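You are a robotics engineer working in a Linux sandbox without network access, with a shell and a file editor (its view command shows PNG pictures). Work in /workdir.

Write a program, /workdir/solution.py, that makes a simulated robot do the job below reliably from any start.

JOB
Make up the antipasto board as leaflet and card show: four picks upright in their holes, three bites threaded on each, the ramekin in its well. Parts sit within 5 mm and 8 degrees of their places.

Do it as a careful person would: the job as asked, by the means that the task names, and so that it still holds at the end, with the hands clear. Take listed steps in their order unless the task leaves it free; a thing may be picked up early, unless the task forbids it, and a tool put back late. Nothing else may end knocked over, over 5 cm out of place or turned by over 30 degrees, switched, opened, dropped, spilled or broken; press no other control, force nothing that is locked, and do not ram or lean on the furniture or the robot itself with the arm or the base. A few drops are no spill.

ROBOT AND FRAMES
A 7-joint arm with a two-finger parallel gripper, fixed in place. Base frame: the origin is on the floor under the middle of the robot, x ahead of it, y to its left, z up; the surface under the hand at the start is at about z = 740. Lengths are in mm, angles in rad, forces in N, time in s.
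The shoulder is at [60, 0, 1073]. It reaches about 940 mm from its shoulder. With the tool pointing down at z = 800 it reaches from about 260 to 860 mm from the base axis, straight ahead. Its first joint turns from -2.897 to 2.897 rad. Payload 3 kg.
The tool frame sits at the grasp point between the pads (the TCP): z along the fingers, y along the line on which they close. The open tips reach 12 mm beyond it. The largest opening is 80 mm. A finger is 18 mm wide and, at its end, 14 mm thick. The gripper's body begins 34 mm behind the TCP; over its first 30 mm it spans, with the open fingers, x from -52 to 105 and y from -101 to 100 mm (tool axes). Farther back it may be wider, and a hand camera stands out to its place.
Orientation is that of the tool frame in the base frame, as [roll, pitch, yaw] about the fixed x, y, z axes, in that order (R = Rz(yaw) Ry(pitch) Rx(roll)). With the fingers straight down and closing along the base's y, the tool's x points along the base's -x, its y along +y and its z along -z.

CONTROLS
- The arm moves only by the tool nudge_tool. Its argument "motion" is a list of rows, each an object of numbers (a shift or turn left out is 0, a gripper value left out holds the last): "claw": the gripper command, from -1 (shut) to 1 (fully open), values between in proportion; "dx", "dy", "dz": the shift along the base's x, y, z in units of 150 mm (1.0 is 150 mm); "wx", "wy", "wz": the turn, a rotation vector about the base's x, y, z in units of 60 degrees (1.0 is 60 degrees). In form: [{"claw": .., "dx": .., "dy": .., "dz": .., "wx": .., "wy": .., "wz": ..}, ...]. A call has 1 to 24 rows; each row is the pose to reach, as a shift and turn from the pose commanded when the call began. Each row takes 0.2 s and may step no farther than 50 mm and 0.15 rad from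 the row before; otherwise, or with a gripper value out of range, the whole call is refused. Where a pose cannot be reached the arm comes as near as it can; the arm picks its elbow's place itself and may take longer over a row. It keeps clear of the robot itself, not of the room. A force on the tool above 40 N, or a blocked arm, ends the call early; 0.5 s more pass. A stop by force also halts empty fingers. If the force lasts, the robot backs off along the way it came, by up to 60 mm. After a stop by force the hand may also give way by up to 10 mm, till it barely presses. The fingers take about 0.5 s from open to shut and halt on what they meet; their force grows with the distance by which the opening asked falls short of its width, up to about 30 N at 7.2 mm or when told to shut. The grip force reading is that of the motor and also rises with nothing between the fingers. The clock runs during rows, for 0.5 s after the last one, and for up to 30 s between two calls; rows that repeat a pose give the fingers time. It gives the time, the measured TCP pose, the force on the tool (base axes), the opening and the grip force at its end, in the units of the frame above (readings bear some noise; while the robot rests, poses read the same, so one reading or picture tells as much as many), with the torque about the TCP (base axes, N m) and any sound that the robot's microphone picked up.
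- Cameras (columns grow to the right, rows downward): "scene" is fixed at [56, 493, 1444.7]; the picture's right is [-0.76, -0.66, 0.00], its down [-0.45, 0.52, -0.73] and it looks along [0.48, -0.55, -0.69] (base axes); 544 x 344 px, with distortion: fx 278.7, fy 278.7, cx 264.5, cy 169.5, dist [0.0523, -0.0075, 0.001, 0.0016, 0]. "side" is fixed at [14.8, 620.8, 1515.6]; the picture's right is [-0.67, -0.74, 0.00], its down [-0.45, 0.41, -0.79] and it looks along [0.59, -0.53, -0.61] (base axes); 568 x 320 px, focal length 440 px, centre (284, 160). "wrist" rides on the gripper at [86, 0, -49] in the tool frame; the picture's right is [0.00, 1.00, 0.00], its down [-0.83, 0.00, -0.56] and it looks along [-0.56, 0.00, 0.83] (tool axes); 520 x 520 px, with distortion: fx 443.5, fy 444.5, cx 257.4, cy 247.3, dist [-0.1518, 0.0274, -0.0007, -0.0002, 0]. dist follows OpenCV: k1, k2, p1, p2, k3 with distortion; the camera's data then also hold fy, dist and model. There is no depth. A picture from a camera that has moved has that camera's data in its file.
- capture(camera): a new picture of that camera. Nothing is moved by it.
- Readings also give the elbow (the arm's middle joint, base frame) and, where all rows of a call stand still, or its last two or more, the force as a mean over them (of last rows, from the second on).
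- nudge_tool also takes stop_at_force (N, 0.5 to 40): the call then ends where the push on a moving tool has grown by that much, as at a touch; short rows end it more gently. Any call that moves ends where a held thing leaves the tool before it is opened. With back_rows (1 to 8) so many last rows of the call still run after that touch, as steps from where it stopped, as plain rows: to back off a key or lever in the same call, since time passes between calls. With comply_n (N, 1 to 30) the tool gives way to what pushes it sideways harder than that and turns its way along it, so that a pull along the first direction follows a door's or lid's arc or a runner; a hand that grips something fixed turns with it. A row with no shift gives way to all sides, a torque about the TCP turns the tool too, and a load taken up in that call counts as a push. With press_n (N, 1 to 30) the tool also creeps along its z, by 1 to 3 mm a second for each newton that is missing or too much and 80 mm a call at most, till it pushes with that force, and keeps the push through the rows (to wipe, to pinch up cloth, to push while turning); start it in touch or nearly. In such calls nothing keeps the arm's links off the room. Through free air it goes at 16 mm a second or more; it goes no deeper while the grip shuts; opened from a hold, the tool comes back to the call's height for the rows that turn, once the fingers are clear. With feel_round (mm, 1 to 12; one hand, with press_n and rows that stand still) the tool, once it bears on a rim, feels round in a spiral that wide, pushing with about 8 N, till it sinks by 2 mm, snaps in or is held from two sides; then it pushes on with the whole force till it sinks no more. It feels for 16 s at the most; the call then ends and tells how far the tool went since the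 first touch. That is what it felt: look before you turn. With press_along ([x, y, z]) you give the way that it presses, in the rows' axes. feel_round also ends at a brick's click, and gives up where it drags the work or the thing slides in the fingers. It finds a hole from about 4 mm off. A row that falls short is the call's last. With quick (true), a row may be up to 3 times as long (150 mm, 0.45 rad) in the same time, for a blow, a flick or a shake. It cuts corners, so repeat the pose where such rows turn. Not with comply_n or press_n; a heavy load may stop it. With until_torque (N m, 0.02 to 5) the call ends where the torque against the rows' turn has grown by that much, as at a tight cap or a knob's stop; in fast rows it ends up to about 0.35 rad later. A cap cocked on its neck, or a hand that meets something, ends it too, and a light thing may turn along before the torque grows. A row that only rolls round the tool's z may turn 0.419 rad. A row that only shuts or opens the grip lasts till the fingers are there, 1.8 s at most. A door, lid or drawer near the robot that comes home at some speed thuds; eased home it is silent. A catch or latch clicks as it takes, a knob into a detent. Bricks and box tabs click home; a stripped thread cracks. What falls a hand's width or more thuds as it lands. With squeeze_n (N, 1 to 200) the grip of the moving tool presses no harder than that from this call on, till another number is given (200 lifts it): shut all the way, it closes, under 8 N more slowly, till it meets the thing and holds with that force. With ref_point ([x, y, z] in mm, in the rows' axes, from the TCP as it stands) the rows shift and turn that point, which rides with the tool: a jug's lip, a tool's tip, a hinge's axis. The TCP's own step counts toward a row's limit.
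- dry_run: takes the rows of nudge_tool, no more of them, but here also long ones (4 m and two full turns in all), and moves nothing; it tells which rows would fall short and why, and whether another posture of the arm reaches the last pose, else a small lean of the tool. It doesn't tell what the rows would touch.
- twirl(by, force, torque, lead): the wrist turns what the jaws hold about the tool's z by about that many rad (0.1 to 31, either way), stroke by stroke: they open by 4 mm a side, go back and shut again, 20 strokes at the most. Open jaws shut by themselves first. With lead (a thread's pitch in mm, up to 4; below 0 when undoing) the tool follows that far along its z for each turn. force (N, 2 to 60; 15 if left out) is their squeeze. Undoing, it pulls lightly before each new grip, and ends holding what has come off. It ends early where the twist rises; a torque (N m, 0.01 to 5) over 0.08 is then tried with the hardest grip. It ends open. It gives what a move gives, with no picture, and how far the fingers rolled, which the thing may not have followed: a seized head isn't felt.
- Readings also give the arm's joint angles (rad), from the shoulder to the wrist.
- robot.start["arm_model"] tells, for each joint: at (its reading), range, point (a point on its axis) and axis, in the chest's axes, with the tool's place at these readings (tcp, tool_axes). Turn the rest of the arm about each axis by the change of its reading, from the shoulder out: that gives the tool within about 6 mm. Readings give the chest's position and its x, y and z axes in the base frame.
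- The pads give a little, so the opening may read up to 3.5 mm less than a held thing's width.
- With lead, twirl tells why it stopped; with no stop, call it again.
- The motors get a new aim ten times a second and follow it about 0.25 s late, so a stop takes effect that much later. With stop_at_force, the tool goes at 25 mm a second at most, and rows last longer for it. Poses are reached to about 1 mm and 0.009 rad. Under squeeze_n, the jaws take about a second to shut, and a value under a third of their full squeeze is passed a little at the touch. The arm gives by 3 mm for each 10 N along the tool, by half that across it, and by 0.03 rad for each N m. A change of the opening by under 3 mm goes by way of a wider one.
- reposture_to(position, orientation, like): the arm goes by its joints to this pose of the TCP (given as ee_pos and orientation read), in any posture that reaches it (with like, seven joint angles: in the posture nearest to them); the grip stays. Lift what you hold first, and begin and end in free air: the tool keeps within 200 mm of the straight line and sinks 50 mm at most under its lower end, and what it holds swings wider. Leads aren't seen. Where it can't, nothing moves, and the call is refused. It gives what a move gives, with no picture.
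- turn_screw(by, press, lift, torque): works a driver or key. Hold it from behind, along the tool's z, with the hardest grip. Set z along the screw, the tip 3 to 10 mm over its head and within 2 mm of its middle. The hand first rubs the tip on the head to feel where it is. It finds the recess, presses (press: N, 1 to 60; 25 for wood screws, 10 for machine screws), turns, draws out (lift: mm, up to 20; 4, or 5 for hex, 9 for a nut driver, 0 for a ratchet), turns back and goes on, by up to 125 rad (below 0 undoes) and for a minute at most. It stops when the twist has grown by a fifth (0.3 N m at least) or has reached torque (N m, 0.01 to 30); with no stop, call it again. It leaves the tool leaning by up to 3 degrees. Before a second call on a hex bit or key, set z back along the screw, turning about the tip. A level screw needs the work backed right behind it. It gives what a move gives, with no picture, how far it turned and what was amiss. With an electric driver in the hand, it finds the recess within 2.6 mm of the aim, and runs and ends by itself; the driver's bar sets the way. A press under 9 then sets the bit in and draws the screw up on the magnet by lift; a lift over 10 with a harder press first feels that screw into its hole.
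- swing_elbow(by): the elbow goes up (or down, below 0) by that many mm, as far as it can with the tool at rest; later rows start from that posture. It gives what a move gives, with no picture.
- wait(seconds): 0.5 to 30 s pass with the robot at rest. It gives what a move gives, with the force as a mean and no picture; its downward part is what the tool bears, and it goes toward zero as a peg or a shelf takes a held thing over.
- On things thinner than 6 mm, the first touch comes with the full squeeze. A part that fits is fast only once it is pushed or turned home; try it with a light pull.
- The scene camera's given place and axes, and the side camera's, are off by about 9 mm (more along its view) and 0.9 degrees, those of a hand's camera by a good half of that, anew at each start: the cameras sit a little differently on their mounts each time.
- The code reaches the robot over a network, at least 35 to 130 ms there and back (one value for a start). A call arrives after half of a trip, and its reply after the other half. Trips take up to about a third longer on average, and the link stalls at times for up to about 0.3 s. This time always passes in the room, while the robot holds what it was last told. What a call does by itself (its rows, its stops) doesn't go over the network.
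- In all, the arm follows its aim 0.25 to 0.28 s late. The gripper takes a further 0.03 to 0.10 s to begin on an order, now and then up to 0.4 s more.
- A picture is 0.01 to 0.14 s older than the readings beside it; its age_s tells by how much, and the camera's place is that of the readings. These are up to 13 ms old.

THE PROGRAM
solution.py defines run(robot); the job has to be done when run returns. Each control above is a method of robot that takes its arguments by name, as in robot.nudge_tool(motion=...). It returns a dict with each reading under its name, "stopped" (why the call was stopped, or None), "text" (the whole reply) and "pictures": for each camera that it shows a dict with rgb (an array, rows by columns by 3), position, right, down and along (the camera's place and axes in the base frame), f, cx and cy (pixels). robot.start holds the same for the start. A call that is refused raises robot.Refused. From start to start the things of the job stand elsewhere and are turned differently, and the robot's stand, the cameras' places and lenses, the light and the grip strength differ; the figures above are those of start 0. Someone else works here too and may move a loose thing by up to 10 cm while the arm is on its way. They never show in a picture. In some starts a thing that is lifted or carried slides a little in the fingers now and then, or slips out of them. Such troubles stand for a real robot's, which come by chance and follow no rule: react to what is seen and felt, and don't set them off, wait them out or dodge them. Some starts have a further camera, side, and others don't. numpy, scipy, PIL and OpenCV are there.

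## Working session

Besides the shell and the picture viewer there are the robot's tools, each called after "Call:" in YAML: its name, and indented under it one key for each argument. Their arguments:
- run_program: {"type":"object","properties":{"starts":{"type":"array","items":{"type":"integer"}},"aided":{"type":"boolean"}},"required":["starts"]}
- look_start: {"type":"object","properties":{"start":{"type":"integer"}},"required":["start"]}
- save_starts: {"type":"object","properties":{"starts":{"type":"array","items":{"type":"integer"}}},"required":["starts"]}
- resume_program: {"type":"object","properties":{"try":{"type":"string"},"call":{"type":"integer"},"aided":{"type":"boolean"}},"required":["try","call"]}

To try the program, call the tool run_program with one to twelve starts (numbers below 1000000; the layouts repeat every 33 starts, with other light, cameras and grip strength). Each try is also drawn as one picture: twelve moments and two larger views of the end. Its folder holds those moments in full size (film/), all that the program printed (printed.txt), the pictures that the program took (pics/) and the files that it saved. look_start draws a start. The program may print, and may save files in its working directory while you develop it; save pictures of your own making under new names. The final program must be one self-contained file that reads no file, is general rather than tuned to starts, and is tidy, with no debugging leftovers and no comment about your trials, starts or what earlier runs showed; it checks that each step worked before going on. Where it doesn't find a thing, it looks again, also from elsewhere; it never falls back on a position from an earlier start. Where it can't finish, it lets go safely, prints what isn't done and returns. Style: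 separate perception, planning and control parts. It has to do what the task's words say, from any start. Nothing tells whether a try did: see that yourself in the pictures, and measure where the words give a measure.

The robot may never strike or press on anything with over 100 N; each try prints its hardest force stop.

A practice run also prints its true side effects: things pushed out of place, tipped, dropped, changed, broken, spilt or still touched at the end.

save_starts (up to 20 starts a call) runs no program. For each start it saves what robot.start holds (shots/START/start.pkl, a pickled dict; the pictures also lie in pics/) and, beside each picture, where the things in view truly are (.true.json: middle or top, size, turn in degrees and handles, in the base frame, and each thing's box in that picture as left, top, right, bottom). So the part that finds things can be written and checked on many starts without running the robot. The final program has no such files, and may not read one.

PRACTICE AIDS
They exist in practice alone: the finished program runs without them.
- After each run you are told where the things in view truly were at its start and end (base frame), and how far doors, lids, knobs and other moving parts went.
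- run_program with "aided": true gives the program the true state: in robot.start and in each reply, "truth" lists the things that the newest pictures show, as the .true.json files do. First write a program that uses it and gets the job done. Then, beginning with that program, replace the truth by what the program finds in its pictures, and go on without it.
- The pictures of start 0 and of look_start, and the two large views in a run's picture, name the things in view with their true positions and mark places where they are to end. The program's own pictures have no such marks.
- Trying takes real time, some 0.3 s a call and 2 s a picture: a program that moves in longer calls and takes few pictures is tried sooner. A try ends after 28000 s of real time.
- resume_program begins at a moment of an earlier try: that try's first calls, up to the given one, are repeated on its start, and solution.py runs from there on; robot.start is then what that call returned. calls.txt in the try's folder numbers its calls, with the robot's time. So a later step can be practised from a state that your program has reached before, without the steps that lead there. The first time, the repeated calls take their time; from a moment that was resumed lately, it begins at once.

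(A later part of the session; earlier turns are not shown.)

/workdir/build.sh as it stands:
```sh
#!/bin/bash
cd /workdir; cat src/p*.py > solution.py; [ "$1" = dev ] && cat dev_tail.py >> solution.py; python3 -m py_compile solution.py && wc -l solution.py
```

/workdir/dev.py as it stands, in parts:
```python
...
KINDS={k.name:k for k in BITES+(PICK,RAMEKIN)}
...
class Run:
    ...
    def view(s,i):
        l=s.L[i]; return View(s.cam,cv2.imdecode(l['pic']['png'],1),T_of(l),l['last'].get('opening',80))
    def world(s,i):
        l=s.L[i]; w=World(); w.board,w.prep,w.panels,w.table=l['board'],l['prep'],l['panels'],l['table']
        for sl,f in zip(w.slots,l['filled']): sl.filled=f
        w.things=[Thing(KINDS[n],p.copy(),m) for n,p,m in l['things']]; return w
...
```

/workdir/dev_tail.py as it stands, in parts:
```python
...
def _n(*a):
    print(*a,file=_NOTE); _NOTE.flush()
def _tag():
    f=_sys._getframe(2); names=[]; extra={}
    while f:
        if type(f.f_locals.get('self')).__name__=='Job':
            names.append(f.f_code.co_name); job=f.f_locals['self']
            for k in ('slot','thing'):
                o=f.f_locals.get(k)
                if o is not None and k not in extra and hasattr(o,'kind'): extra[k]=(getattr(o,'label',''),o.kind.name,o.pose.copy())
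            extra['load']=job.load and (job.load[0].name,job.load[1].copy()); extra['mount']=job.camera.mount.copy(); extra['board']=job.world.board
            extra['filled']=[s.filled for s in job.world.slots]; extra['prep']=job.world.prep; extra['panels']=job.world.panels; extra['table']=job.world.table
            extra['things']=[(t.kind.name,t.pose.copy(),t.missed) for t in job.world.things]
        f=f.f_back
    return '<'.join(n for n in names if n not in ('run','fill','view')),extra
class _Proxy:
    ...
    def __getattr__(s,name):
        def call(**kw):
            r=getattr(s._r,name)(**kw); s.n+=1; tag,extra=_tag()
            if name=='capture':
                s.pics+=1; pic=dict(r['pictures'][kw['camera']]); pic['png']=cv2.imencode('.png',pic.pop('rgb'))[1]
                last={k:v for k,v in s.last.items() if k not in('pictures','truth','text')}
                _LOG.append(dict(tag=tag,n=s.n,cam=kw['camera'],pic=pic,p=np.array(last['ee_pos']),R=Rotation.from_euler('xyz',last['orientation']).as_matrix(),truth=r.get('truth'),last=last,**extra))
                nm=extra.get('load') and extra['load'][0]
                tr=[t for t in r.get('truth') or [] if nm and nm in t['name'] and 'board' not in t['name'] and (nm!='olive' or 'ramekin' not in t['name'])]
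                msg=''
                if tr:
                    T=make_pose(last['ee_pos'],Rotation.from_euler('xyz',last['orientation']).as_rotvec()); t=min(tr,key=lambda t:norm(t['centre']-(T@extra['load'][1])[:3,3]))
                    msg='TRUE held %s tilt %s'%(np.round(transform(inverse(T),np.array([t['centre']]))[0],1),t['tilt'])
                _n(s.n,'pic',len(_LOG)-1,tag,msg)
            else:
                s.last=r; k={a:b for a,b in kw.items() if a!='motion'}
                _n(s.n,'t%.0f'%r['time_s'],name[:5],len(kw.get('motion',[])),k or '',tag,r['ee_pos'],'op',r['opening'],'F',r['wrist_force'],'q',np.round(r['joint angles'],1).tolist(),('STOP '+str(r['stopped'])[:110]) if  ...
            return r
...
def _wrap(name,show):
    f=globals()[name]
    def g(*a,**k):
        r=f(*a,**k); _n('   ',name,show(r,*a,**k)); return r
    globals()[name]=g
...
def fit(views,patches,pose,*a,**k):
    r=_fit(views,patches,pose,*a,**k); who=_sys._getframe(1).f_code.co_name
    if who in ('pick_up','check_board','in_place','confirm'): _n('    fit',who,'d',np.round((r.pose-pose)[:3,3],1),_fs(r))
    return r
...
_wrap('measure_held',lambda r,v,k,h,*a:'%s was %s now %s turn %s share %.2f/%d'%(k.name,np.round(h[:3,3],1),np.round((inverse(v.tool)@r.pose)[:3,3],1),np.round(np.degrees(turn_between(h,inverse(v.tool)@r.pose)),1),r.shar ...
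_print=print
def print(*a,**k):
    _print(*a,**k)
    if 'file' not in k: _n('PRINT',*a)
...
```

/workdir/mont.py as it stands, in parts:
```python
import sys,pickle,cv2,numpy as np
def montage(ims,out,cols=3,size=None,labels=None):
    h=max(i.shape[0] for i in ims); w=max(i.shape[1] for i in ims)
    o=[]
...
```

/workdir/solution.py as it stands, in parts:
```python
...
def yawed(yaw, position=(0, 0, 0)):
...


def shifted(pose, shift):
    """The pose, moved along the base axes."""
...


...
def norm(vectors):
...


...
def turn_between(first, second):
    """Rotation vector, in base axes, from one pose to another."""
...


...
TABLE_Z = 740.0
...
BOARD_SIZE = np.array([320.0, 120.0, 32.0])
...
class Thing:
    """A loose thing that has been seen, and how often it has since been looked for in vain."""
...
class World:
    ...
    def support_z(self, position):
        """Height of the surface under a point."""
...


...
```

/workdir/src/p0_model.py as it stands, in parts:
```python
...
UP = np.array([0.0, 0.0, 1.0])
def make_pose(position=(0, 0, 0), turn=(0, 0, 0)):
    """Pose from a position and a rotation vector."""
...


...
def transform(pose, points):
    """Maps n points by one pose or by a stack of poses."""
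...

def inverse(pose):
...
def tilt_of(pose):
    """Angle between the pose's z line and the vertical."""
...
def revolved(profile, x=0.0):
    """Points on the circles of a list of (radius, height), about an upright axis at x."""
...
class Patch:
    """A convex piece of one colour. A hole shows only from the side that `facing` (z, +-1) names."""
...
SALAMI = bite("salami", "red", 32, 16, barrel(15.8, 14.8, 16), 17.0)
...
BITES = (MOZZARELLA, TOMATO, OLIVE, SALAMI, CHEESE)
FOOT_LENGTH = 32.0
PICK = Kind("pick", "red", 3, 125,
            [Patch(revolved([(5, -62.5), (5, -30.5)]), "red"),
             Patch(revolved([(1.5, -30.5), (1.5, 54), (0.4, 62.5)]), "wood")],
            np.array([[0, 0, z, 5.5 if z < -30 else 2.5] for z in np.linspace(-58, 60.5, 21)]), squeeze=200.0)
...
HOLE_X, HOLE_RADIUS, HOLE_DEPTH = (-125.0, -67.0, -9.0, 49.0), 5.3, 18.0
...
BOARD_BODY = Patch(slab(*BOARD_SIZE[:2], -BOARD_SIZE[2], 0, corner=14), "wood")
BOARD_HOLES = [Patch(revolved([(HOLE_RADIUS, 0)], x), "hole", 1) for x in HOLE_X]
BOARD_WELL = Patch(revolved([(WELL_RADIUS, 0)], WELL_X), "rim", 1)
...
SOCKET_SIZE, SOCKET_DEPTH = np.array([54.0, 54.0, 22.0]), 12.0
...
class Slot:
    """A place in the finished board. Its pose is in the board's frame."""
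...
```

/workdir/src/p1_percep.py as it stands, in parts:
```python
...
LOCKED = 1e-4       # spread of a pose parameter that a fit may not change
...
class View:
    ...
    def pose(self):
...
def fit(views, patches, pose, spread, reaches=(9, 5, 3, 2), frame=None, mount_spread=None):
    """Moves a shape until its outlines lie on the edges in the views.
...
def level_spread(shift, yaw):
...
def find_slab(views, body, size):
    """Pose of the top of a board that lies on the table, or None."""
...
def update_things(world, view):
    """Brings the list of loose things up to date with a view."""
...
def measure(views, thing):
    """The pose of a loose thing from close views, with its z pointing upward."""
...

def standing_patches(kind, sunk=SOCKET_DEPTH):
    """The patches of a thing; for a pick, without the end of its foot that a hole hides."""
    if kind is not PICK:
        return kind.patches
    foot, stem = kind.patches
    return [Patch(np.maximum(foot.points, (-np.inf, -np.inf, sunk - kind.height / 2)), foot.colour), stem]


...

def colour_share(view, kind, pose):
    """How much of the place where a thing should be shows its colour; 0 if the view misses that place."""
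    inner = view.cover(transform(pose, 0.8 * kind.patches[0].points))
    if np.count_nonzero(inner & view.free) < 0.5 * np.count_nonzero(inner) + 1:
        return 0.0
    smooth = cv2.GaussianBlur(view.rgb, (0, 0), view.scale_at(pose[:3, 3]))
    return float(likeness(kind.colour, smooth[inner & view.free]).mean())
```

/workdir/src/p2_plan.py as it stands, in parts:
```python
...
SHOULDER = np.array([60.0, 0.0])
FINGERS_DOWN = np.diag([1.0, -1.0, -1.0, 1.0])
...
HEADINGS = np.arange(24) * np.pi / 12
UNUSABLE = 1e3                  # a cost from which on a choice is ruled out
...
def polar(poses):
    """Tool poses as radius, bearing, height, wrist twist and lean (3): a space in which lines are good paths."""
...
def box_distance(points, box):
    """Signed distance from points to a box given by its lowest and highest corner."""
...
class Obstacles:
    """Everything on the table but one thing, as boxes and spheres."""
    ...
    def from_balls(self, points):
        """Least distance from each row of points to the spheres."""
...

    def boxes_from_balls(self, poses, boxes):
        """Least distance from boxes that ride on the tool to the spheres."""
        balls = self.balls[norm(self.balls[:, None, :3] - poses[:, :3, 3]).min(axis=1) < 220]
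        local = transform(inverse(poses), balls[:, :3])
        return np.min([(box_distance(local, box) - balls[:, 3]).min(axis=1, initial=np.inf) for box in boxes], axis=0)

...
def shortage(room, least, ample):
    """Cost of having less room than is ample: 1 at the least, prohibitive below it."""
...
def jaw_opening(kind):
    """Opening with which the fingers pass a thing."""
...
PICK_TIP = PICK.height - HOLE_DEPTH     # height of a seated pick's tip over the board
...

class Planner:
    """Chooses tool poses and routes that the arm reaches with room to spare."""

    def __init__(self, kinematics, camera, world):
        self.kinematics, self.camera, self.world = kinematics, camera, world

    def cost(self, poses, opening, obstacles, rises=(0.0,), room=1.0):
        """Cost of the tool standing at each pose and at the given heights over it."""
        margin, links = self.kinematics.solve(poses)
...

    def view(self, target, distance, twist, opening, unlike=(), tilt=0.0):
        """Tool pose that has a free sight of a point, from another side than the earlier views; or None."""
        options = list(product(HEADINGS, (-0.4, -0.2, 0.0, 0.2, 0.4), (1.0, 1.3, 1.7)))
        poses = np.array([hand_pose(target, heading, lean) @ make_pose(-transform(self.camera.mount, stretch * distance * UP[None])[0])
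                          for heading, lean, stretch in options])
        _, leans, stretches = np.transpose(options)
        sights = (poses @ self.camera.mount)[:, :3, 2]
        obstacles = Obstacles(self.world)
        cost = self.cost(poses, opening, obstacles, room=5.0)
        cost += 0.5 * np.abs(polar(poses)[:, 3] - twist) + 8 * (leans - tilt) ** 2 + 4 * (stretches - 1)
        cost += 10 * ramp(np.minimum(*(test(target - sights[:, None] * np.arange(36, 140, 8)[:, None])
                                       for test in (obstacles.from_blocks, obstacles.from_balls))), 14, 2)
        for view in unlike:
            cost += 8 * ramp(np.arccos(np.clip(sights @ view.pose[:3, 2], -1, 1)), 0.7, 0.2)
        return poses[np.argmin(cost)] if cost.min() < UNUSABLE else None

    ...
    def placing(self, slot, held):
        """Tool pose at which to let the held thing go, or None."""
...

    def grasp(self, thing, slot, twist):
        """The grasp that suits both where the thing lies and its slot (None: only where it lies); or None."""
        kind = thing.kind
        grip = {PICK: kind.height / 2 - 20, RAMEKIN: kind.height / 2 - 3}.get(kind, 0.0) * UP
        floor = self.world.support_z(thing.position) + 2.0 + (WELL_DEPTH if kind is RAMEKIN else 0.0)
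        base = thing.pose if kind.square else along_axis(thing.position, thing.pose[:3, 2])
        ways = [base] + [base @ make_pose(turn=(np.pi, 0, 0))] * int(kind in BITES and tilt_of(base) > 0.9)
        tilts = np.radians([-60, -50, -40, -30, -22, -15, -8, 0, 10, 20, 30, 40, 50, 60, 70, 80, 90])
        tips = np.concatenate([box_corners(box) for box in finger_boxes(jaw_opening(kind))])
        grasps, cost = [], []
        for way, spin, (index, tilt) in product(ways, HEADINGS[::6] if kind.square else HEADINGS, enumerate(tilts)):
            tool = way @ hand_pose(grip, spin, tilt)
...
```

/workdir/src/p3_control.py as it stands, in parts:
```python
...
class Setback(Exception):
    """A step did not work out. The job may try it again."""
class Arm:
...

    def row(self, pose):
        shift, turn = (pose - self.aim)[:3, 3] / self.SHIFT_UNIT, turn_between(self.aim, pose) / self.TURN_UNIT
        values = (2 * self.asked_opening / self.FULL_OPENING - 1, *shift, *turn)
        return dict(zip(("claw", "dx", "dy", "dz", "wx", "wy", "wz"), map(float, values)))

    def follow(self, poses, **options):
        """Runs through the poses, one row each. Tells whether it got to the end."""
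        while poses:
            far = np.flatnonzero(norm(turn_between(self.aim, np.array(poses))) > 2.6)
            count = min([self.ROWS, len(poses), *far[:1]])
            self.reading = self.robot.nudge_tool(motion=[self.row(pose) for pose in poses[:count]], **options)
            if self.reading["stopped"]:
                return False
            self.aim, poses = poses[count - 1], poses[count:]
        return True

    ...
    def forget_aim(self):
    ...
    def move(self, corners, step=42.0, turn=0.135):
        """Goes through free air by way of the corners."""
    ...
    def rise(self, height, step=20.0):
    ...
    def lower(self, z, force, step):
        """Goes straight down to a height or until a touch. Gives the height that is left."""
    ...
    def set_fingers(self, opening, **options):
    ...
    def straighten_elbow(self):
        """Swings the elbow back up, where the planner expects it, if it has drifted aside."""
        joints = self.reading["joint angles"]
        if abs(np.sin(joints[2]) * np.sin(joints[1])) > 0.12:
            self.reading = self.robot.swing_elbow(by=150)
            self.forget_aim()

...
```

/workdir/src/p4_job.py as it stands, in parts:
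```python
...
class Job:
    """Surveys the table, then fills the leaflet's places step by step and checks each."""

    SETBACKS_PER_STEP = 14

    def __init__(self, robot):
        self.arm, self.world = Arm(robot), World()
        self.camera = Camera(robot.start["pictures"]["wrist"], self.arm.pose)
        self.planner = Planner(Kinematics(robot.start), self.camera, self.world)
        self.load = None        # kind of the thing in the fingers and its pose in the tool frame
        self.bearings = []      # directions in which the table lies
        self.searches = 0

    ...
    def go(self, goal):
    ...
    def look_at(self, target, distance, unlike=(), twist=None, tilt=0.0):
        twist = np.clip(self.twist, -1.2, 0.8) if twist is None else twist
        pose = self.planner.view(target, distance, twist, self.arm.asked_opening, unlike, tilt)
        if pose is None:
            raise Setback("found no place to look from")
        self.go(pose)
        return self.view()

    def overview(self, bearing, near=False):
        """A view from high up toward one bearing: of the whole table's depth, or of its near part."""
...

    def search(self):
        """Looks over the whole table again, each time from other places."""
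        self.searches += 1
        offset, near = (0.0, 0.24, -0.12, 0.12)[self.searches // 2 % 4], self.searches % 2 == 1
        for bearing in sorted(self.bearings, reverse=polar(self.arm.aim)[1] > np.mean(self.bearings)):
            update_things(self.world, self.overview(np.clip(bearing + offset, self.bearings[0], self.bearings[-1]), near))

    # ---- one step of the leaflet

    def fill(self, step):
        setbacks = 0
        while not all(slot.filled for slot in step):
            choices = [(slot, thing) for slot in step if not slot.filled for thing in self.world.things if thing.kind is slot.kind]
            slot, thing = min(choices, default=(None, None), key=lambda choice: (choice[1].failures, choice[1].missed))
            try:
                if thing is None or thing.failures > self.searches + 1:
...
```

View /workdir/v/m.png

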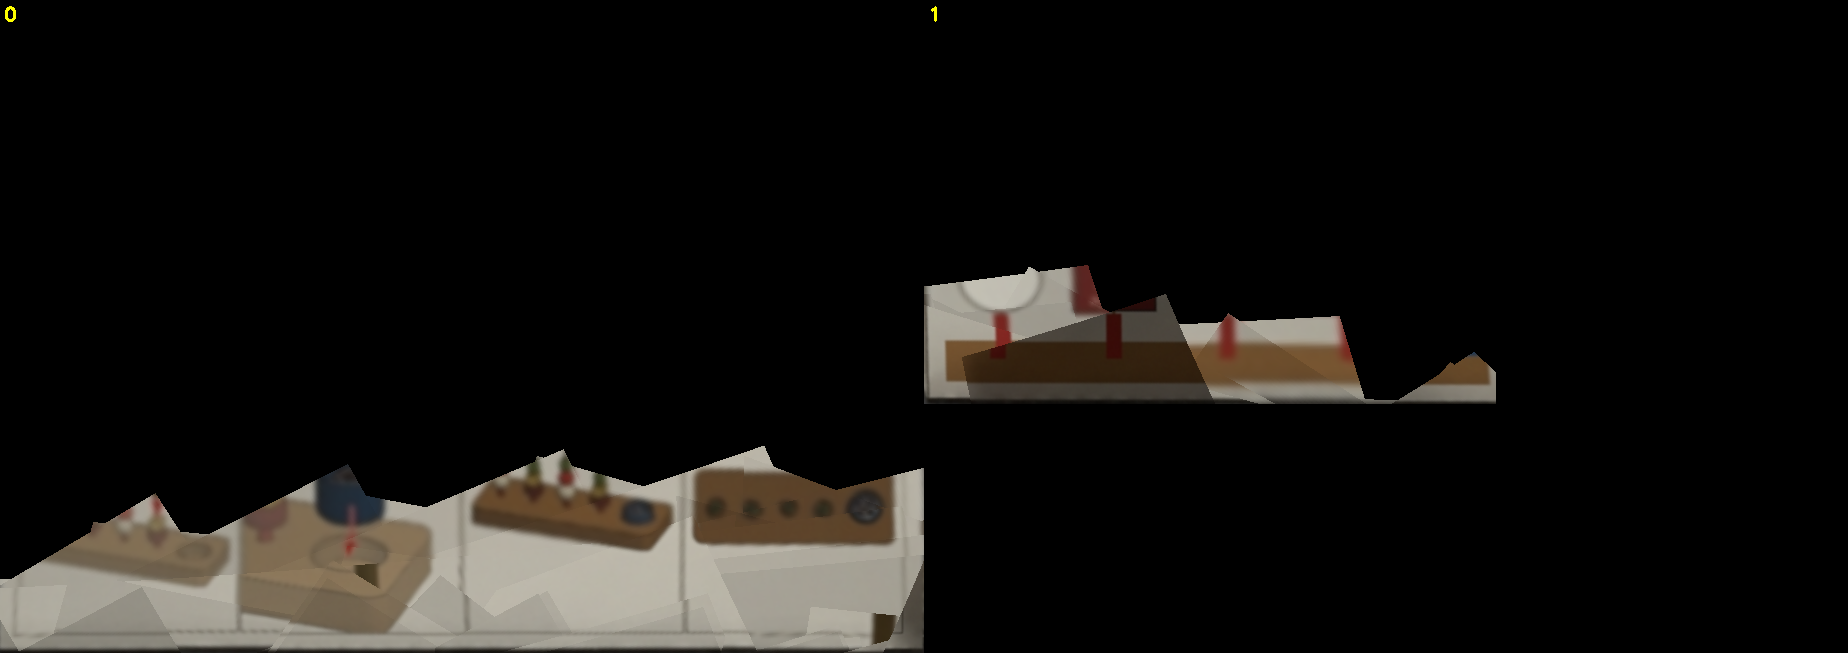

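```bash
cd /workdir; for d in runs/00[1-4]*; do echo $d $(ls $d/pics | wc -l) $(ls $d | tr '\n' ' '); done; python3 - <<'EOF'
import glob,cv2
from mont import montage
fs=sorted(glob.glob('runs/002*/pics/*wrist.png'))[:12] or sorted(glob.glob('runs/001*/pics/*wrist.png'))[:12]
montage([cv2.imread(f) for f in fs],'v/m.png',4,300,[f[5:8]+f[-14:-10] for f in fs])
EOF
```

```text
runs/002_start1 6 pics
runs/004_start0 30 calls.txt film film.png log.pkl pics printed.txt solution.py
```

View /workdir/v/m.png

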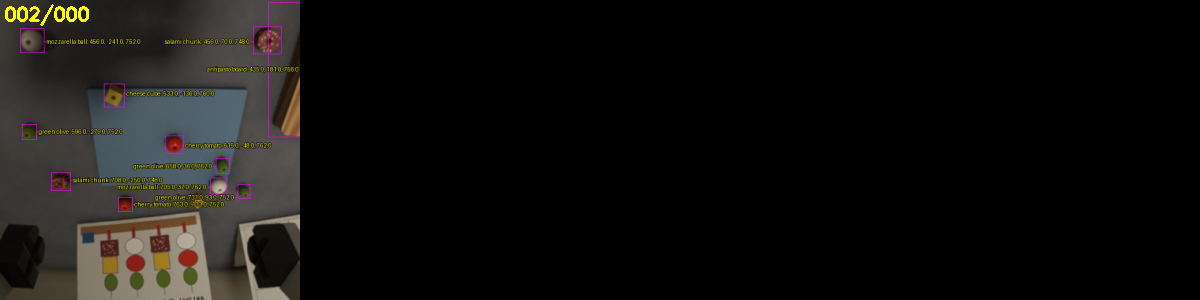

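```bash
cd /workdir; python3 - <<'EOF'
import glob,cv2
from mont import montage
fs=sorted(glob.glob('runs/004*/pics/*wrist.png'))[:12]
montage([cv2.rotate(cv2.imread(f),cv2.ROTATE_180) for f in fs],'v/m.png',6,220,[f[-14:-10] for f in fs])
EOF
```

```text
(no output)
```

View /workdir/v/m.png

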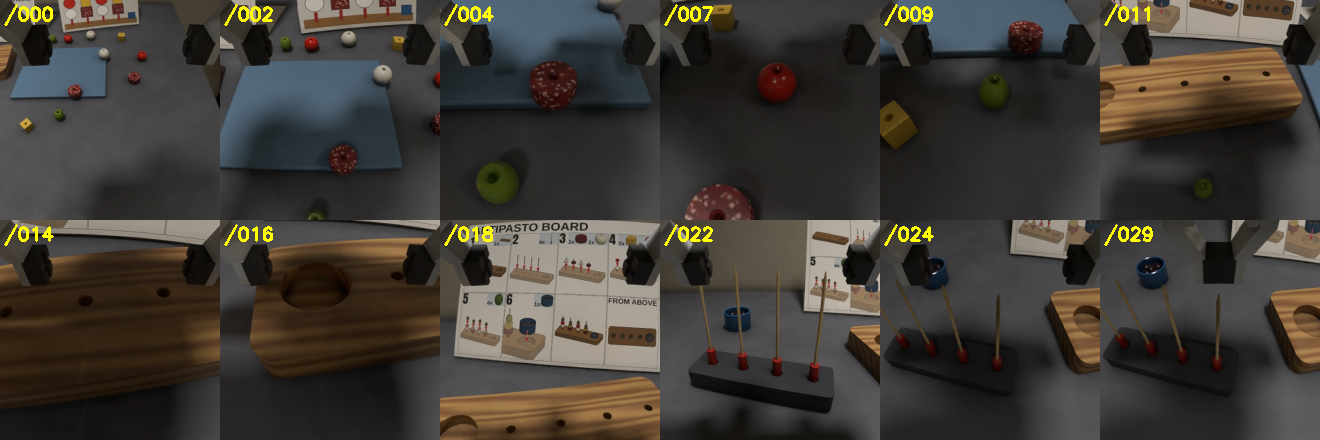

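```bash
cd /workdir; python3 - <<'EOF'
p='src/p0_model.py'; s=open(p).read()
s=s.replace("""[Patch(revolved([(5, -62.5), (5, -30.5)]), "red"),""","""[Patch(revolved([(3.6, -62.5), (5, -59.5), (5, -30.5)]), "red"),""")
open(p,'w').write(s)
p='src/p1_percep.py'; s=open(p).read()
i=s.index("def standing_patches"); j=s.index("def colour_share")
s=s[:i]+'''def above(patch, z):
    """The part of a patch over a height."""
    return Patch(np.maximum(patch.points, (-np.inf, -np.inf, z)), patch.colour)


def standing_patches(kind, sunk=SOCKET_DEPTH):
    """The patches of a thing; for a pick, without the end of its foot that a hole hides."""
    if kind is not PICK:
        return kind.patches
    foot, stem = kind.patches
    return [Patch(revolved([(5, sunk - kind.height / 2), (5, FOOT_LENGTH - kind.height / 2)]), foot.colour), stem]


def board_patches(world):
    """What shows of the board as it stands: its body, its empty holes and the stems in the others."""
    picks, ramekin = world.steps[0], world.steps[-1][0]
    holes = [Patch(transform(slot.pose, PICK.patches[1].points), "wood") if slot.filled else hole
             for slot, hole in zip(picks, BOARD_HOLES)]
    return [BOARD_BODY] + holes + ([] if ramekin.filled else [BOARD_WELL])


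def measure_held(view, kind, held, spread):
    """Pose of the held thing, given how far it may have moved sideways, down and about the pads' axis."""
    across, down, swing = spread
    pads = view.tool @ make_pose(turn=(0, np.arctan2(-view.tool[2, 0], -view.tool[2, 2]), 0))
    pivot = pads @ make_pose(transform(inverse(pads), (view.tool @ held)[None, :3, 3])[0] * (kind in BITES))
    turns = np.arange(-3, 4) * swing if swing > 0.1 else [0.0]
    starts = [pivot @ make_pose(turn=(0, turn, 0)) @ inverse(pivot) @ view.tool @ held for turn in turns]
    fits = [fit([view], kind.patches, start, (across, LOCKED, down, 0.004, min(swing, 0.15), LOCKED), (20, 10, 5, 3, 2), pivot)
            for start in starts]
    return max(zip(fits, turns), key=lambda pair: pair[0].merit - 3 * abs(pair[1]))[0]


def measure_tip(views, board, slot):
    """How far the tip of a bite's pick stands from over its hole, as a shift in base axes."""
    hole = board @ make_pose((slot.pose[0, 3], 0, -HOLE_DEPTH))
    pick = hole @ make_pose(PICK.height / 2 * UP)
    bare = above(PICK.patches[1], slot.pose[2, 3] + HOLE_DEPTH - PICK.height / 2)
    result = fit(views, [bare], pick, (0.3, 0.3, LOCKED, 0.015, 0.015, LOCKED), (14, 7, 4, 2), hole)
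    return (result.pose - pick)[:3] @ (0, 0, PICK.height / 2, 1) * (1, 1, 0) * (result.share > 0.3)


'''+s[j:]
open(p,'w').write(s)
EOF
cat >> t8.py <<'EOF'
    print('tips')
    for i,l in enumerate(r.L):
        if l['load'] and l['tag']=='put_in' and l['load'][0]!='pick':
            v=r.view(i); sl=Slot(KINDS[l['slot'][1]],l['slot'][2],''); d=measure_tip([v],l['board'],sl); print(i,(v.tool[:3,:3].T@d).round(1),end=' ')
    if a=='010_start0':
        v=r.view(47); l=r.L[47]; h=inverse(v.tool)@make_pose((692.5,86.5,886)); h[:3,:3]=l['load'][1][:3,:3]; h[:3,3]=(0,0,5)
        f=measure_held(v,SALAMI,h,(1,2,0.3)); print('swing',(inverse(v.tool)@f.pose)[:3,3],np.degrees(tilt_of(f.pose)),f.share)
EOF
python3 t8.py 010_start14 010_start0 | grep -vE "placed|mozza|salam"
```

```text
13 pick pick_up prior [-0.3  0.  44.6] new [-1.   0.1 44.6] true [-0.4 -0.1 44.4] swing -0.1 0.84
14 pick put_in prior [-1.   0.1 44.6] new [-0.8  0.1 44.5] true [-0.4  0.2 45.4] swing 0.2 0.94
29 pick pick_up prior [-0.3  0.  45. ] new [-0.7  0.1 45. ] true [ 0.3  0.1 44.6] swing -0.1 0.75
30 pick put_in prior [-0.7  0.1 45. ] new [-0.4  0.1 44.7] true [-0.   0.1 44.6] swing 0.3 0.91
37 pick pick_up prior [ 0.1  0.  44.9] new [-0.6  0.1 44.9] true [ 0.4  0.2 44.2] swing -0.1 0.81
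38 pick put_in prior [-0.6  0.1 44.9] new [-0.5  0.1 44.6] true [ 0.3 -0.3 44.5] swing 0.1 0.90
43 pick pick_up prior [-0.1  0.  45.2] new [-0.5  0.1 45.1] true [-0.1 -0.4 44.8] swing -0.1 0.79
44 pick put_in prior [-0.5  0.1 45.1] new [-0.3  0.1 44.8] true [-0.3 -0.2 44.7] swing 0.2 0.86
tips
54 [-0.1  0.3 -0. ] 61 [0.4 0.3 0.1] 67 [-0.4  0.3 -0. ] 74 [-0.5  0.2  0. ] 12 pick pick_up prior [ 0.2  0.  44.2] new [ 0.   0.  44.2] true [ 0.1  0.3 43.9] swing 0.0 0.78
13 pick put_in prior [ 0.   0.  44.2] new [-0.1  0.1 44.7] true [-0.2  0.4 44.4] swing -0.0 0.78
18 pick pick_up prior [ 0.4  0.  47.3] new [ 0.   0.1 47.3] true [ 0.1  0.3 46.6] swing -0.0 0.82
19 pick put_in prior [ 0.   0.1 47.3] new [ 0.1  0.1 47.3] true [ 0.4  0.1 47.7] swing 0.1 0.79
25 pick pick_up prior [ 0.6  0.  42.9] new [ 0.6  0.1 42.9] true [ 0.8 -0.1 43.5] swing 0.1 0.78
26 pick put_in prior [ 0.6  0.1 42.9] new [ 0.5  0.1 43.4] true [ 0.2 -0.1 43.6] swing 0.0 0.88
32 pick pick_up prior [-0.4  0.  45.5] new [-0.8  0.  45.5] true [-0.2  0.6 44.6] swing 0.0 0.74
33 pick put_in prior [-0.8  0.  45.5] new [-0.6  0.1 45.5] true [-0.5  0.4 44.8] swing 0.3 0.88
tips
39 [-0.2  0.3 -0. ] 46 [-0.2  0.2  0. ] 54 [0. 0. 0.] 60 [-0.6  0.4  0.1] swing [-0.66  0.    4.08] 30.78057445524673 0.5314465126757444
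```

```bash
cd /workdir; python3 - <<'EOF'
p='src/p2_plan.py'; s=open(p).read()
s=s.replace("""    def view(self, target, distance, twist, opening, unlike=(), tilt=0.0):""","""    def view(self, target, distance, twist, opening, unlike=(), tilt=0.0, lowest=0.0):""")
s=s.replace("""        cost = self.cost(poses, opening, obstacles, room=5.0)
""","""        cost = self.cost(poses, opening, obstacles, room=5.0) + UNUSABLE * (poses[:, 2, 3] < lowest)
""")
s=s.replace("grip = {PICK: kind.height / 2 - 20,","grip = {PICK: kind.height / 2 - 26,")
s=s.replace("""    def grasp(self, thing, slot, twist):""","""    def parking(self, kind, grasp):
        \"\"\"Tool pose that sets a held bite down as it lay, on the roomiest spot of the table; or None.\"\"\"
        obstacles = Obstacles(self.world)
        spots = np.array([(*(SHOULDER + r * np.array([np.cos(a), np.sin(a)])), TABLE_Z + 200)
                          for r, a in product(np.arange(400, 620, 30), np.arange(-1.4, 1.7, 0.06))])
        inside = np.array([cv2.pointPolygonTest(self.world.table, tuple(spot[:2]), True) for spot in spots])
        cost = shortage(np.minimum(obstacles.around(spots), inside - 20), 25, 110) + norm(spots - self.world.board[:3, 3]) / 2000
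        spots = spots[np.argsort(cost)[:3]]
        spots[:, 2] = TABLE_Z + grasp.thing[2, 3] - self.world.support_z(grasp.thing[:3, 3])
        poses = np.array([yawed(yaw, spot) @ shifted(grasp.tool, -grasp.thing[:3, 3]) for spot, yaw in product(spots, HEADINGS)])
        cost = self.cost(poses, jaw_opening(kind), obstacles, (2.0, 40.0)) + np.abs(polar(poses)[:, 3])
        return poses[np.argmin(cost)] if cost.min() < UNUSABLE else None

    def grasp(self, thing, slot, twist):""")
s=s.replace("""    def boxes_from_balls(self""","""    def around(self, spots):
        \"\"\"Free distance round spots on the table.\"\"\"
        points = np.column_stack([spots[:, :2], np.full(len(spots), TABLE_Z + 5)])
        blocks = [box_distance(transform(inverse(pose), points), box) for pose, box in self.blocks]
        return np.min(blocks + [self.from_balls(points[:, None])], axis=0)

    def boxes_from_balls(self""")
open(p,'w').write(s)

p='src/p3_control.py'; s=open(p).read()
s=s.replace("""            self.reading = self.robot.nudge_tool(motion=[self.row(pose) for pose in poses[:count]], **options)
""","""            self.call(self.robot.nudge_tool, motion=[self.row(pose) for pose in poses[:count]], **options)
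""")
s=s.replace("""    def row(self, pose):""","""    def call(self, control, **arguments):
        try:
            self.reading = control(**arguments)
        except self.robot.Refused as refusal:
            raise Setback(f"the robot refused a call ({refusal})") from refusal

    def row(self, pose):""")
s=s.replace("self.reading = self.robot.swing_elbow(by=150)","self.call(self.robot.swing_elbow, by=150)")
open(p,'w').write(s)

p='src/p4_job.py'; s=open(p).read()
i=s.index("    # ---- one step of the leaflet")
s=s[:i]+'''    def relocate_board(self):
        """Finds the board again after it has been moved."""
        world = self.world
        bearing = polar(world.board @ FINGERS_DOWN)[1]
        self.rise_clear(1000)
        views = [self.overview(bearing + offset) for offset in (-0.2, 0.2)]
        pose = find_slab(views, BOARD_BODY, BOARD_SIZE)
        if pose is None:
            raise Setback("the board is nowhere to be seen")
        world.board = pose if pose[:3, 0] @ world.board[:3, 0] > 0 else pose @ yawed(np.pi)
        for twist in (0.6, -0.6):
            views.append(self.look_at(world.board[:3, 3], 300, views[2:], twist))
        world.board = fit(views[2:], board_patches(world), world.board, level_spread(5, 0.03), (10, 5, 3, 2)).pose

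    # ---- one step of the leaflet

    def fill(self, step):
        """Fills the places of one step, trying again after each setback."""
        for _ in range(len(step) + self.SETBACKS_PER_STEP):
            slot = None
            try:
                self.free_hand()
                slot, thing = self.next_part(step)
                self.pick_up(thing, slot)
                self.put_in(slot)
            except Setback as setback:
                print(f"{slot.label if slot else 'next part'}: {setback}")
                self.arm.forget_aim()
            if all(slot.filled for slot in step):
                return
        raise Setback("too many setbacks in one step")

    def next_part(self, step):
        """An empty place of the step and a loose thing for it, from a new search if need be."""
        for looks_left in (3, 2, 1, 0):
            choices = [(slot, thing) for slot in step if not slot.filled for thing in self.world.things if thing.kind is slot.kind]
            slot, thing = min(choices, default=(None, None), key=lambda choice: (choice[1].failures, choice[1].missed))
            if thing and (thing.failures < 3 or looks_left < 3):
                thing.failures += 1
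                return slot, thing
            if looks_left:
                self.search()
        raise Setback("cannot find it on the table")

    # ---- taking a thing

    def examine(self, thing):
        """Looks at a thing from two sides. Gives it, or the one of its kind that is now nearest, with the views."""
        views = []
        for _ in range(5):
            middle = transform(thing.pose, thing.kind.patches[0].points).mean(axis=0) + (25 * UP if thing.kind is PICK else 0)
            view = self.look_at(middle, 300 if thing.missed else 185 if thing.kind in BITES else 230, views)
            was_missed = thing.missed
            update_things(self.world, view)
            seen = [t for t in self.world.things if t.kind is thing.kind and not t.missed and norm(t.position - thing.position) < 160]
            if seen and (thing.missed or was_missed):
                thing, views = min(seen, key=lambda t: norm(t.position - thing.position)), []
            elif thing.missed > 1:
                break
            else:
                views.append(view)
                if len(views) > 1 and not thing.missed:
                    return thing, views[-2:]
        raise Setback(f"the {thing.kind.name} is not where it was")

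    def pick_up(self, thing, slot):
        """Measures a thing, takes it with a grasp that suits its place, and lifts it."""
        arm, kind = self.arm, thing.kind
        arm.asked_opening = jaw_opening(kind)
        thing, views = self.examine(thing)
        arm.straighten_elbow()
        result = measure(views, thing)
        if result.share < 0.35:
            raise Setback(f"could not make out how the {kind.name} lies")
        thing.pose = result.pose
        grasp = self.planner.grasp(thing, slot, self.twist) or self.planner.grasp(thing, None, self.twist)
        if grasp is None:
            raise Setback(f"found no grasp for the {kind.name}")
        self.reach_round(kind, grasp)
        arm.set_fingers(0, squeeze_n=kind.squeeze)
        if not self.holds(kind):
            raise Setback(f"the fingers shut to {arm.opening:.1f} mm, which is not a {kind.name}")
        self.world.things.remove(thing)
        if kind is PICK:
            self.world.sockets.append(thing.position)
        self.load, self.grasp = (kind, grasp.held), grasp
        self.check_load(self.view(), (0.6, 0.2, 0.004))
        arm.rise(45, 12.0)

    def reach_round(self, kind, grasp):
        """Lowers the open fingers round a thing, after a last look that it is still there."""
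        arm = self.arm
        self.go(shifted(grasp.tool, 50 * UP))
        check = fit([self.view()], standing_patches(kind), grasp.thing, level_spread(2, LOCKED), (10, 5, 3, 2), make_pose(grasp.thing[:3, 3]))
        shift = (check.pose - grasp.thing)[:3, 3]
        if check.share < 0.25 or norm(shift) > 4:
            raise Setback(f"the {kind.name} has moved")
        grasp.tool, grasp.thing = shifted(grasp.tool, shift / 2), shifted(grasp.thing, shift / 2)
        arm.move([shifted(grasp.tool, 36 * UP)])
        if arm.lower(grasp.tool[2, 3], 4.0, 4.0) > 3.0:
            raise Setback(f"the fingers met something beside the {kind.name}")
        grasp.tool = arm.pose

    def holds(self, kind):
        return max(1.0, 0.95 * kind.width - 4) < self.arm.opening < kind.width + 2

    def check_load(self, view, spread):
        """Makes sure that the thing is still held and measures how it sits in the fingers."""
        kind, held = self.load
        if not self.holds(kind):
            raise Setback(f"the {kind.name} slipped out of the fingers")
        result = measure_held(view, kind, held, spread)
        if result.share > 0.3:
            self.load = (kind, inverse(view.tool) @ result.pose)

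    # ---- putting a thing in its place

    def put_in(self, slot):
        """Carries the held thing over its place, works it in, lets go and checks it."""
        arm, kind = self.arm, slot.kind
        goal, view = self.hover(slot)
        if kind in BITES:
            self.thread(slot, goal, view)
        else:
            self.insert(kind, goal)
        arm.set_fingers(jaw_opening(kind))
        self.load, slot.filled = None, True
        arm.rise(self.world.board[2, 3] + PICK_TIP + 45 - arm.aim[2, 3])
        place = self.world.board @ slot.pose
        if not sits_in_place(self.view(), kind, place) and not sits_in_place(self.look_at(place[:3, 3], 230, tilt=-0.2), kind, place):
            slot.filled = False
            raise Setback("it did not end in its place")

    def tool_for(self, goal, height=0.0):
        """Tool pose that holds the load at a height over a goal."""
        return shifted(goal, height * UP) @ inverse(self.load[1])

    def over_the_tips(self, goal):
        """How far above its goal the load is well over the picks."""
        return self.world.board[2, 3] + PICK_TIP + 26 - (goal[2, 3] - self.load[0].height / 2)

    def hover(self, slot):
        """Brings the load over its place and looks at it and the board. Gives its goal and that view."""
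        for _ in range(3):
            seat = self.planner.placing(slot, self.load[1])
            if seat is None:
                raise Setback(f"cannot reach the place with the {slot.kind.name} held like this")
            goal = seat @ self.load[1]
            self.go(self.tool_for(goal, self.over_the_tips(goal)))
            view = self.view()
            self.check_load(view, (0.3, 2.5, 0.008))
            if board_is_still_there(view, self.world):
                return goal, view
            self.relocate_board()
        raise Setback("the board is not where it seems to be")

    def insert(self, kind, goal):
        """Lowers a pick or the ramekin into its hole, trying round about where it meets the rim."""
        arm = self.arm
        depth = self.world.board[2, 3] - (goal[2, 3] - kind.height / 2)
        for offset in [0, 0, 0, *search_ring(0.9), *search_ring(1.8)]:
            aim = shifted(goal, offset)
            arm.move([self.tool_for(aim, depth + 6)], 25.0)
            seat = self.tool_for(aim)[2, 3]
            left = arm.lower(seat - 2, 4.0, 1.5) - 2
            if 2 < left < depth - 0.7:
                left = arm.lower(seat - 2, 9.0, 1.5) - 2
            if not self.holds(kind):
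                raise Setback(f"the {kind.name} slipped out of the fingers")
            if left < depth - 10:
                return
            if left > depth - 0.7:      # it stands on the board, which tells how far it hangs down
                self.load = (kind, inverse(arm.aim) @ shifted(arm.aim @ self.load[1], (depth - left) * UP))
            arm.rise(6)
            self.check_load(self.view(), (0.3, 0.5, 0.01))
        raise Setback(f"the {kind.name} would not go in")

    def thread(self, slot, goal, view):
        """Lowers a bite gently over the tip of its pick, and measures both anew where it meets the tip."""
        arm, kind, views = self.arm, slot.kind, [view]
        mouth = self.world.board[2, 3] + PICK_TIP - (goal[2, 3] - kind.height / 2)
        for offset in [0, 0, *search_ring(2.0)[:4]]:
            aim = shifted(goal, measure_tip(views, self.world.board, slot) + offset)
            arm.move([self.tool_for(aim, mouth + 5)], 25.0)
            seat = self.tool_for(aim)[2, 3]
            if arm.lower(seat + mouth - 9, 2.5, 1.0) < 1.5 and arm.lower(seat, 4.0, 2.5) < mouth - kind.height + 2:
                if not self.holds(kind):
                    raise Setback(f"the {kind.name} slipped out of the fingers")
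                return
            arm.rise(self.tool_for(goal, self.over_the_tips(goal))[2, 3] - arm.aim[2, 3], 10.0)
            over = arm.aim.copy()
            views = []
            for aside in (40, 0):
                self.go(over @ make_pose((0, aside, 0)))
                views.append(self.view())
            self.check_load(views[-1], (0.5, 2.5, 0.3))
            if norm(turn_between(self.grasp.held, self.load[1])) > 0.2:
                raise Setback(f"the {kind.name} has turned in the fingers")
        raise Setback(f"the {kind.name} would not go on its pick")

    # ---- getting out of trouble

    def rise_clear(self, z):
        if self.arm.aim[2, 3] < z - 3:
            self.arm.rise(z - self.arm.aim[2, 3])

    def free_hand(self):
        """Leaves the hand empty, open and over everything on the table."""
        arm = self.arm
        if self.load and self.holds(self.load[0]):
            self.set_down()
        elif self.load:
            kind = self.load[0]
            self.world.things.append(Thing(kind, make_pose((*arm.aim[:2, 3], TABLE_Z + kind.height / 2)), missed=1))
        elif arm.asked_opening == 0:
            arm.set_fingers(arm.opening + 13)
        self.load = None
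        self.rise_clear(TABLE_Z + 180)

    def set_down(self):
        """Puts the held thing down: a bite on a free spot, anything else where it was taken from."""
        arm, (kind, held) = self.arm, self.load
        self.rise_clear(TABLE_Z + 180 + held[2, 3] + kind.height / 2)
        spot = self.planner.parking(kind, self.grasp) if kind in BITES else None
        spot = self.grasp.thing @ inverse(held) if spot is None else spot
        self.go(shifted(spot, 30 * UP))
        arm.lower(spot[2, 3] - 1, 3.0, 2.0)
        arm.set_fingers(jaw_opening(kind))
        self.world.things.append(Thing(kind, arm.pose @ held))

    def finish(self):
        """Takes the hand well away from the board and says what is done."""
        for _ in range(3):
            try:
                self.free_hand()
                self.rise_clear(TABLE_Z + 260)
                break
            except Setback as setback:
                print(f"clearing the hand: {setback}")
                self.arm.forget_aim()
        missing = [slot.label for slot in self.world.slots if not slot.filled]
        print("Not done: " + ", ".join(missing) if missing else "The board is made up.")


def run(robot):
    job = Job(robot)
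    try:
        job.run()
    except Setback as setback:
        print(f"Giving up: {setback}")
    job.finish()
'''
s=s.replace("""        self.bearings = []      # directions""","""        self.grasp = None       # how it was taken
        self.bearings = []      # directions""")
s=s.replace("""        pose = self.planner.view(target, distance, twist, self.arm.asked_opening, unlike, tilt)
""","""        lowest = TABLE_Z + 160 + self.load[1][2, 3] + self.load[0].height / 2 if self.load else 0.0
        pose = self.planner.view(target, distance, twist, self.arm.opening, unlike, tilt, lowest)
""").replace("twist, self.arm.opening, unlike","twist, max(self.arm.opening, self.arm.asked_opening), unlike")
s=s.replace("SETBACKS_PER_STEP = 14","SETBACKS_PER_STEP = 10")
open(p,'w').write(s)

p='src/p2_plan.py'; s=open(p).read()
s=s.replace("""class Planner:""","""def search_ring(radius):
    \"\"\"Level offsets round an aim, each across from the one before.\"\"\"
    return [radius * np.array([np.cos(angle), np.sin(angle), 0]) for angle in np.array([0, 3, 1, 4, 2, 5]) * np.pi / 3]


class Planner:""")
open(p,'w').write(s)

p='src/p1_percep.py'; s=open(p).read()
s+='''

def sits_in_place(view, kind, place):
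    """Whether a view shows a thing in its place on the board."""
    if kind in BITES:
        return colour_share(view, kind, place) > 0.65
    result = fit([view], standing_patches(kind, HOLE_DEPTH), place, (1.0, 1.0, 3.0, 0.02, 0.02, LOCKED), (8, 4, 2))
    return result.share > 0.25 and norm((result.pose - place)[:3, 3]) < 4


def board_is_still_there(view, world):
    result = fit([view], board_patches(world), world.board, level_spread(3, 0.02), (8, 4, 2))
    return result.tried < 60 or result.share > 0.25 and norm((result.pose - world.board)[:3, 3]) < 2
'''
open(p,'w').write(s)

p='dev_tail.py'; s=open(p).read()
s=s.replace("('pick_up','check_board','in_place','confirm')","('reach_round','board_is_still_there','sits_in_place','measure_tip','relocate_board','measure_spin')")
s=s.replace("""('STOP '+str(r['stopped'])[:110]) if r['stopped'] else '')""","""('STOP '+str(r['stopped'])[:70]) if r['stopped'] else '', 'SOUND '+str(r['sound']) if r.get('sound') else '')
                if s.n==1: _n('keys',list(r.keys()))
                for w in ('thud','click','crack','sound','heard'):
                    if w in r['text']: _n('HEARD',r['text'][max(0,r['text'].index(w)-60):][:160].replace('\\n',' ')); break""")
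s=s.replace("_print=print","""_wrap('colour_share',lambda r,v,k,p:'%s %.2f'%(k.name,r))
_wrap('measure_tip',lambda r,*a:'%s'%np.round(r,1))
_print=print""")
s=s.replace("""type(f.f_locals.get('self')).__name__=='Job':""","""type(f.f_locals.get('self')).__name__=='Job' and 'searches' in vars(f.f_locals['self']):""")
open(p,'w').write(s)
EOF
./build.sh dev; python3 -m pyflakes solution.py 2>&1 | head
```

```text
1679 solution.py
python3.13: No module named pyflakes
```

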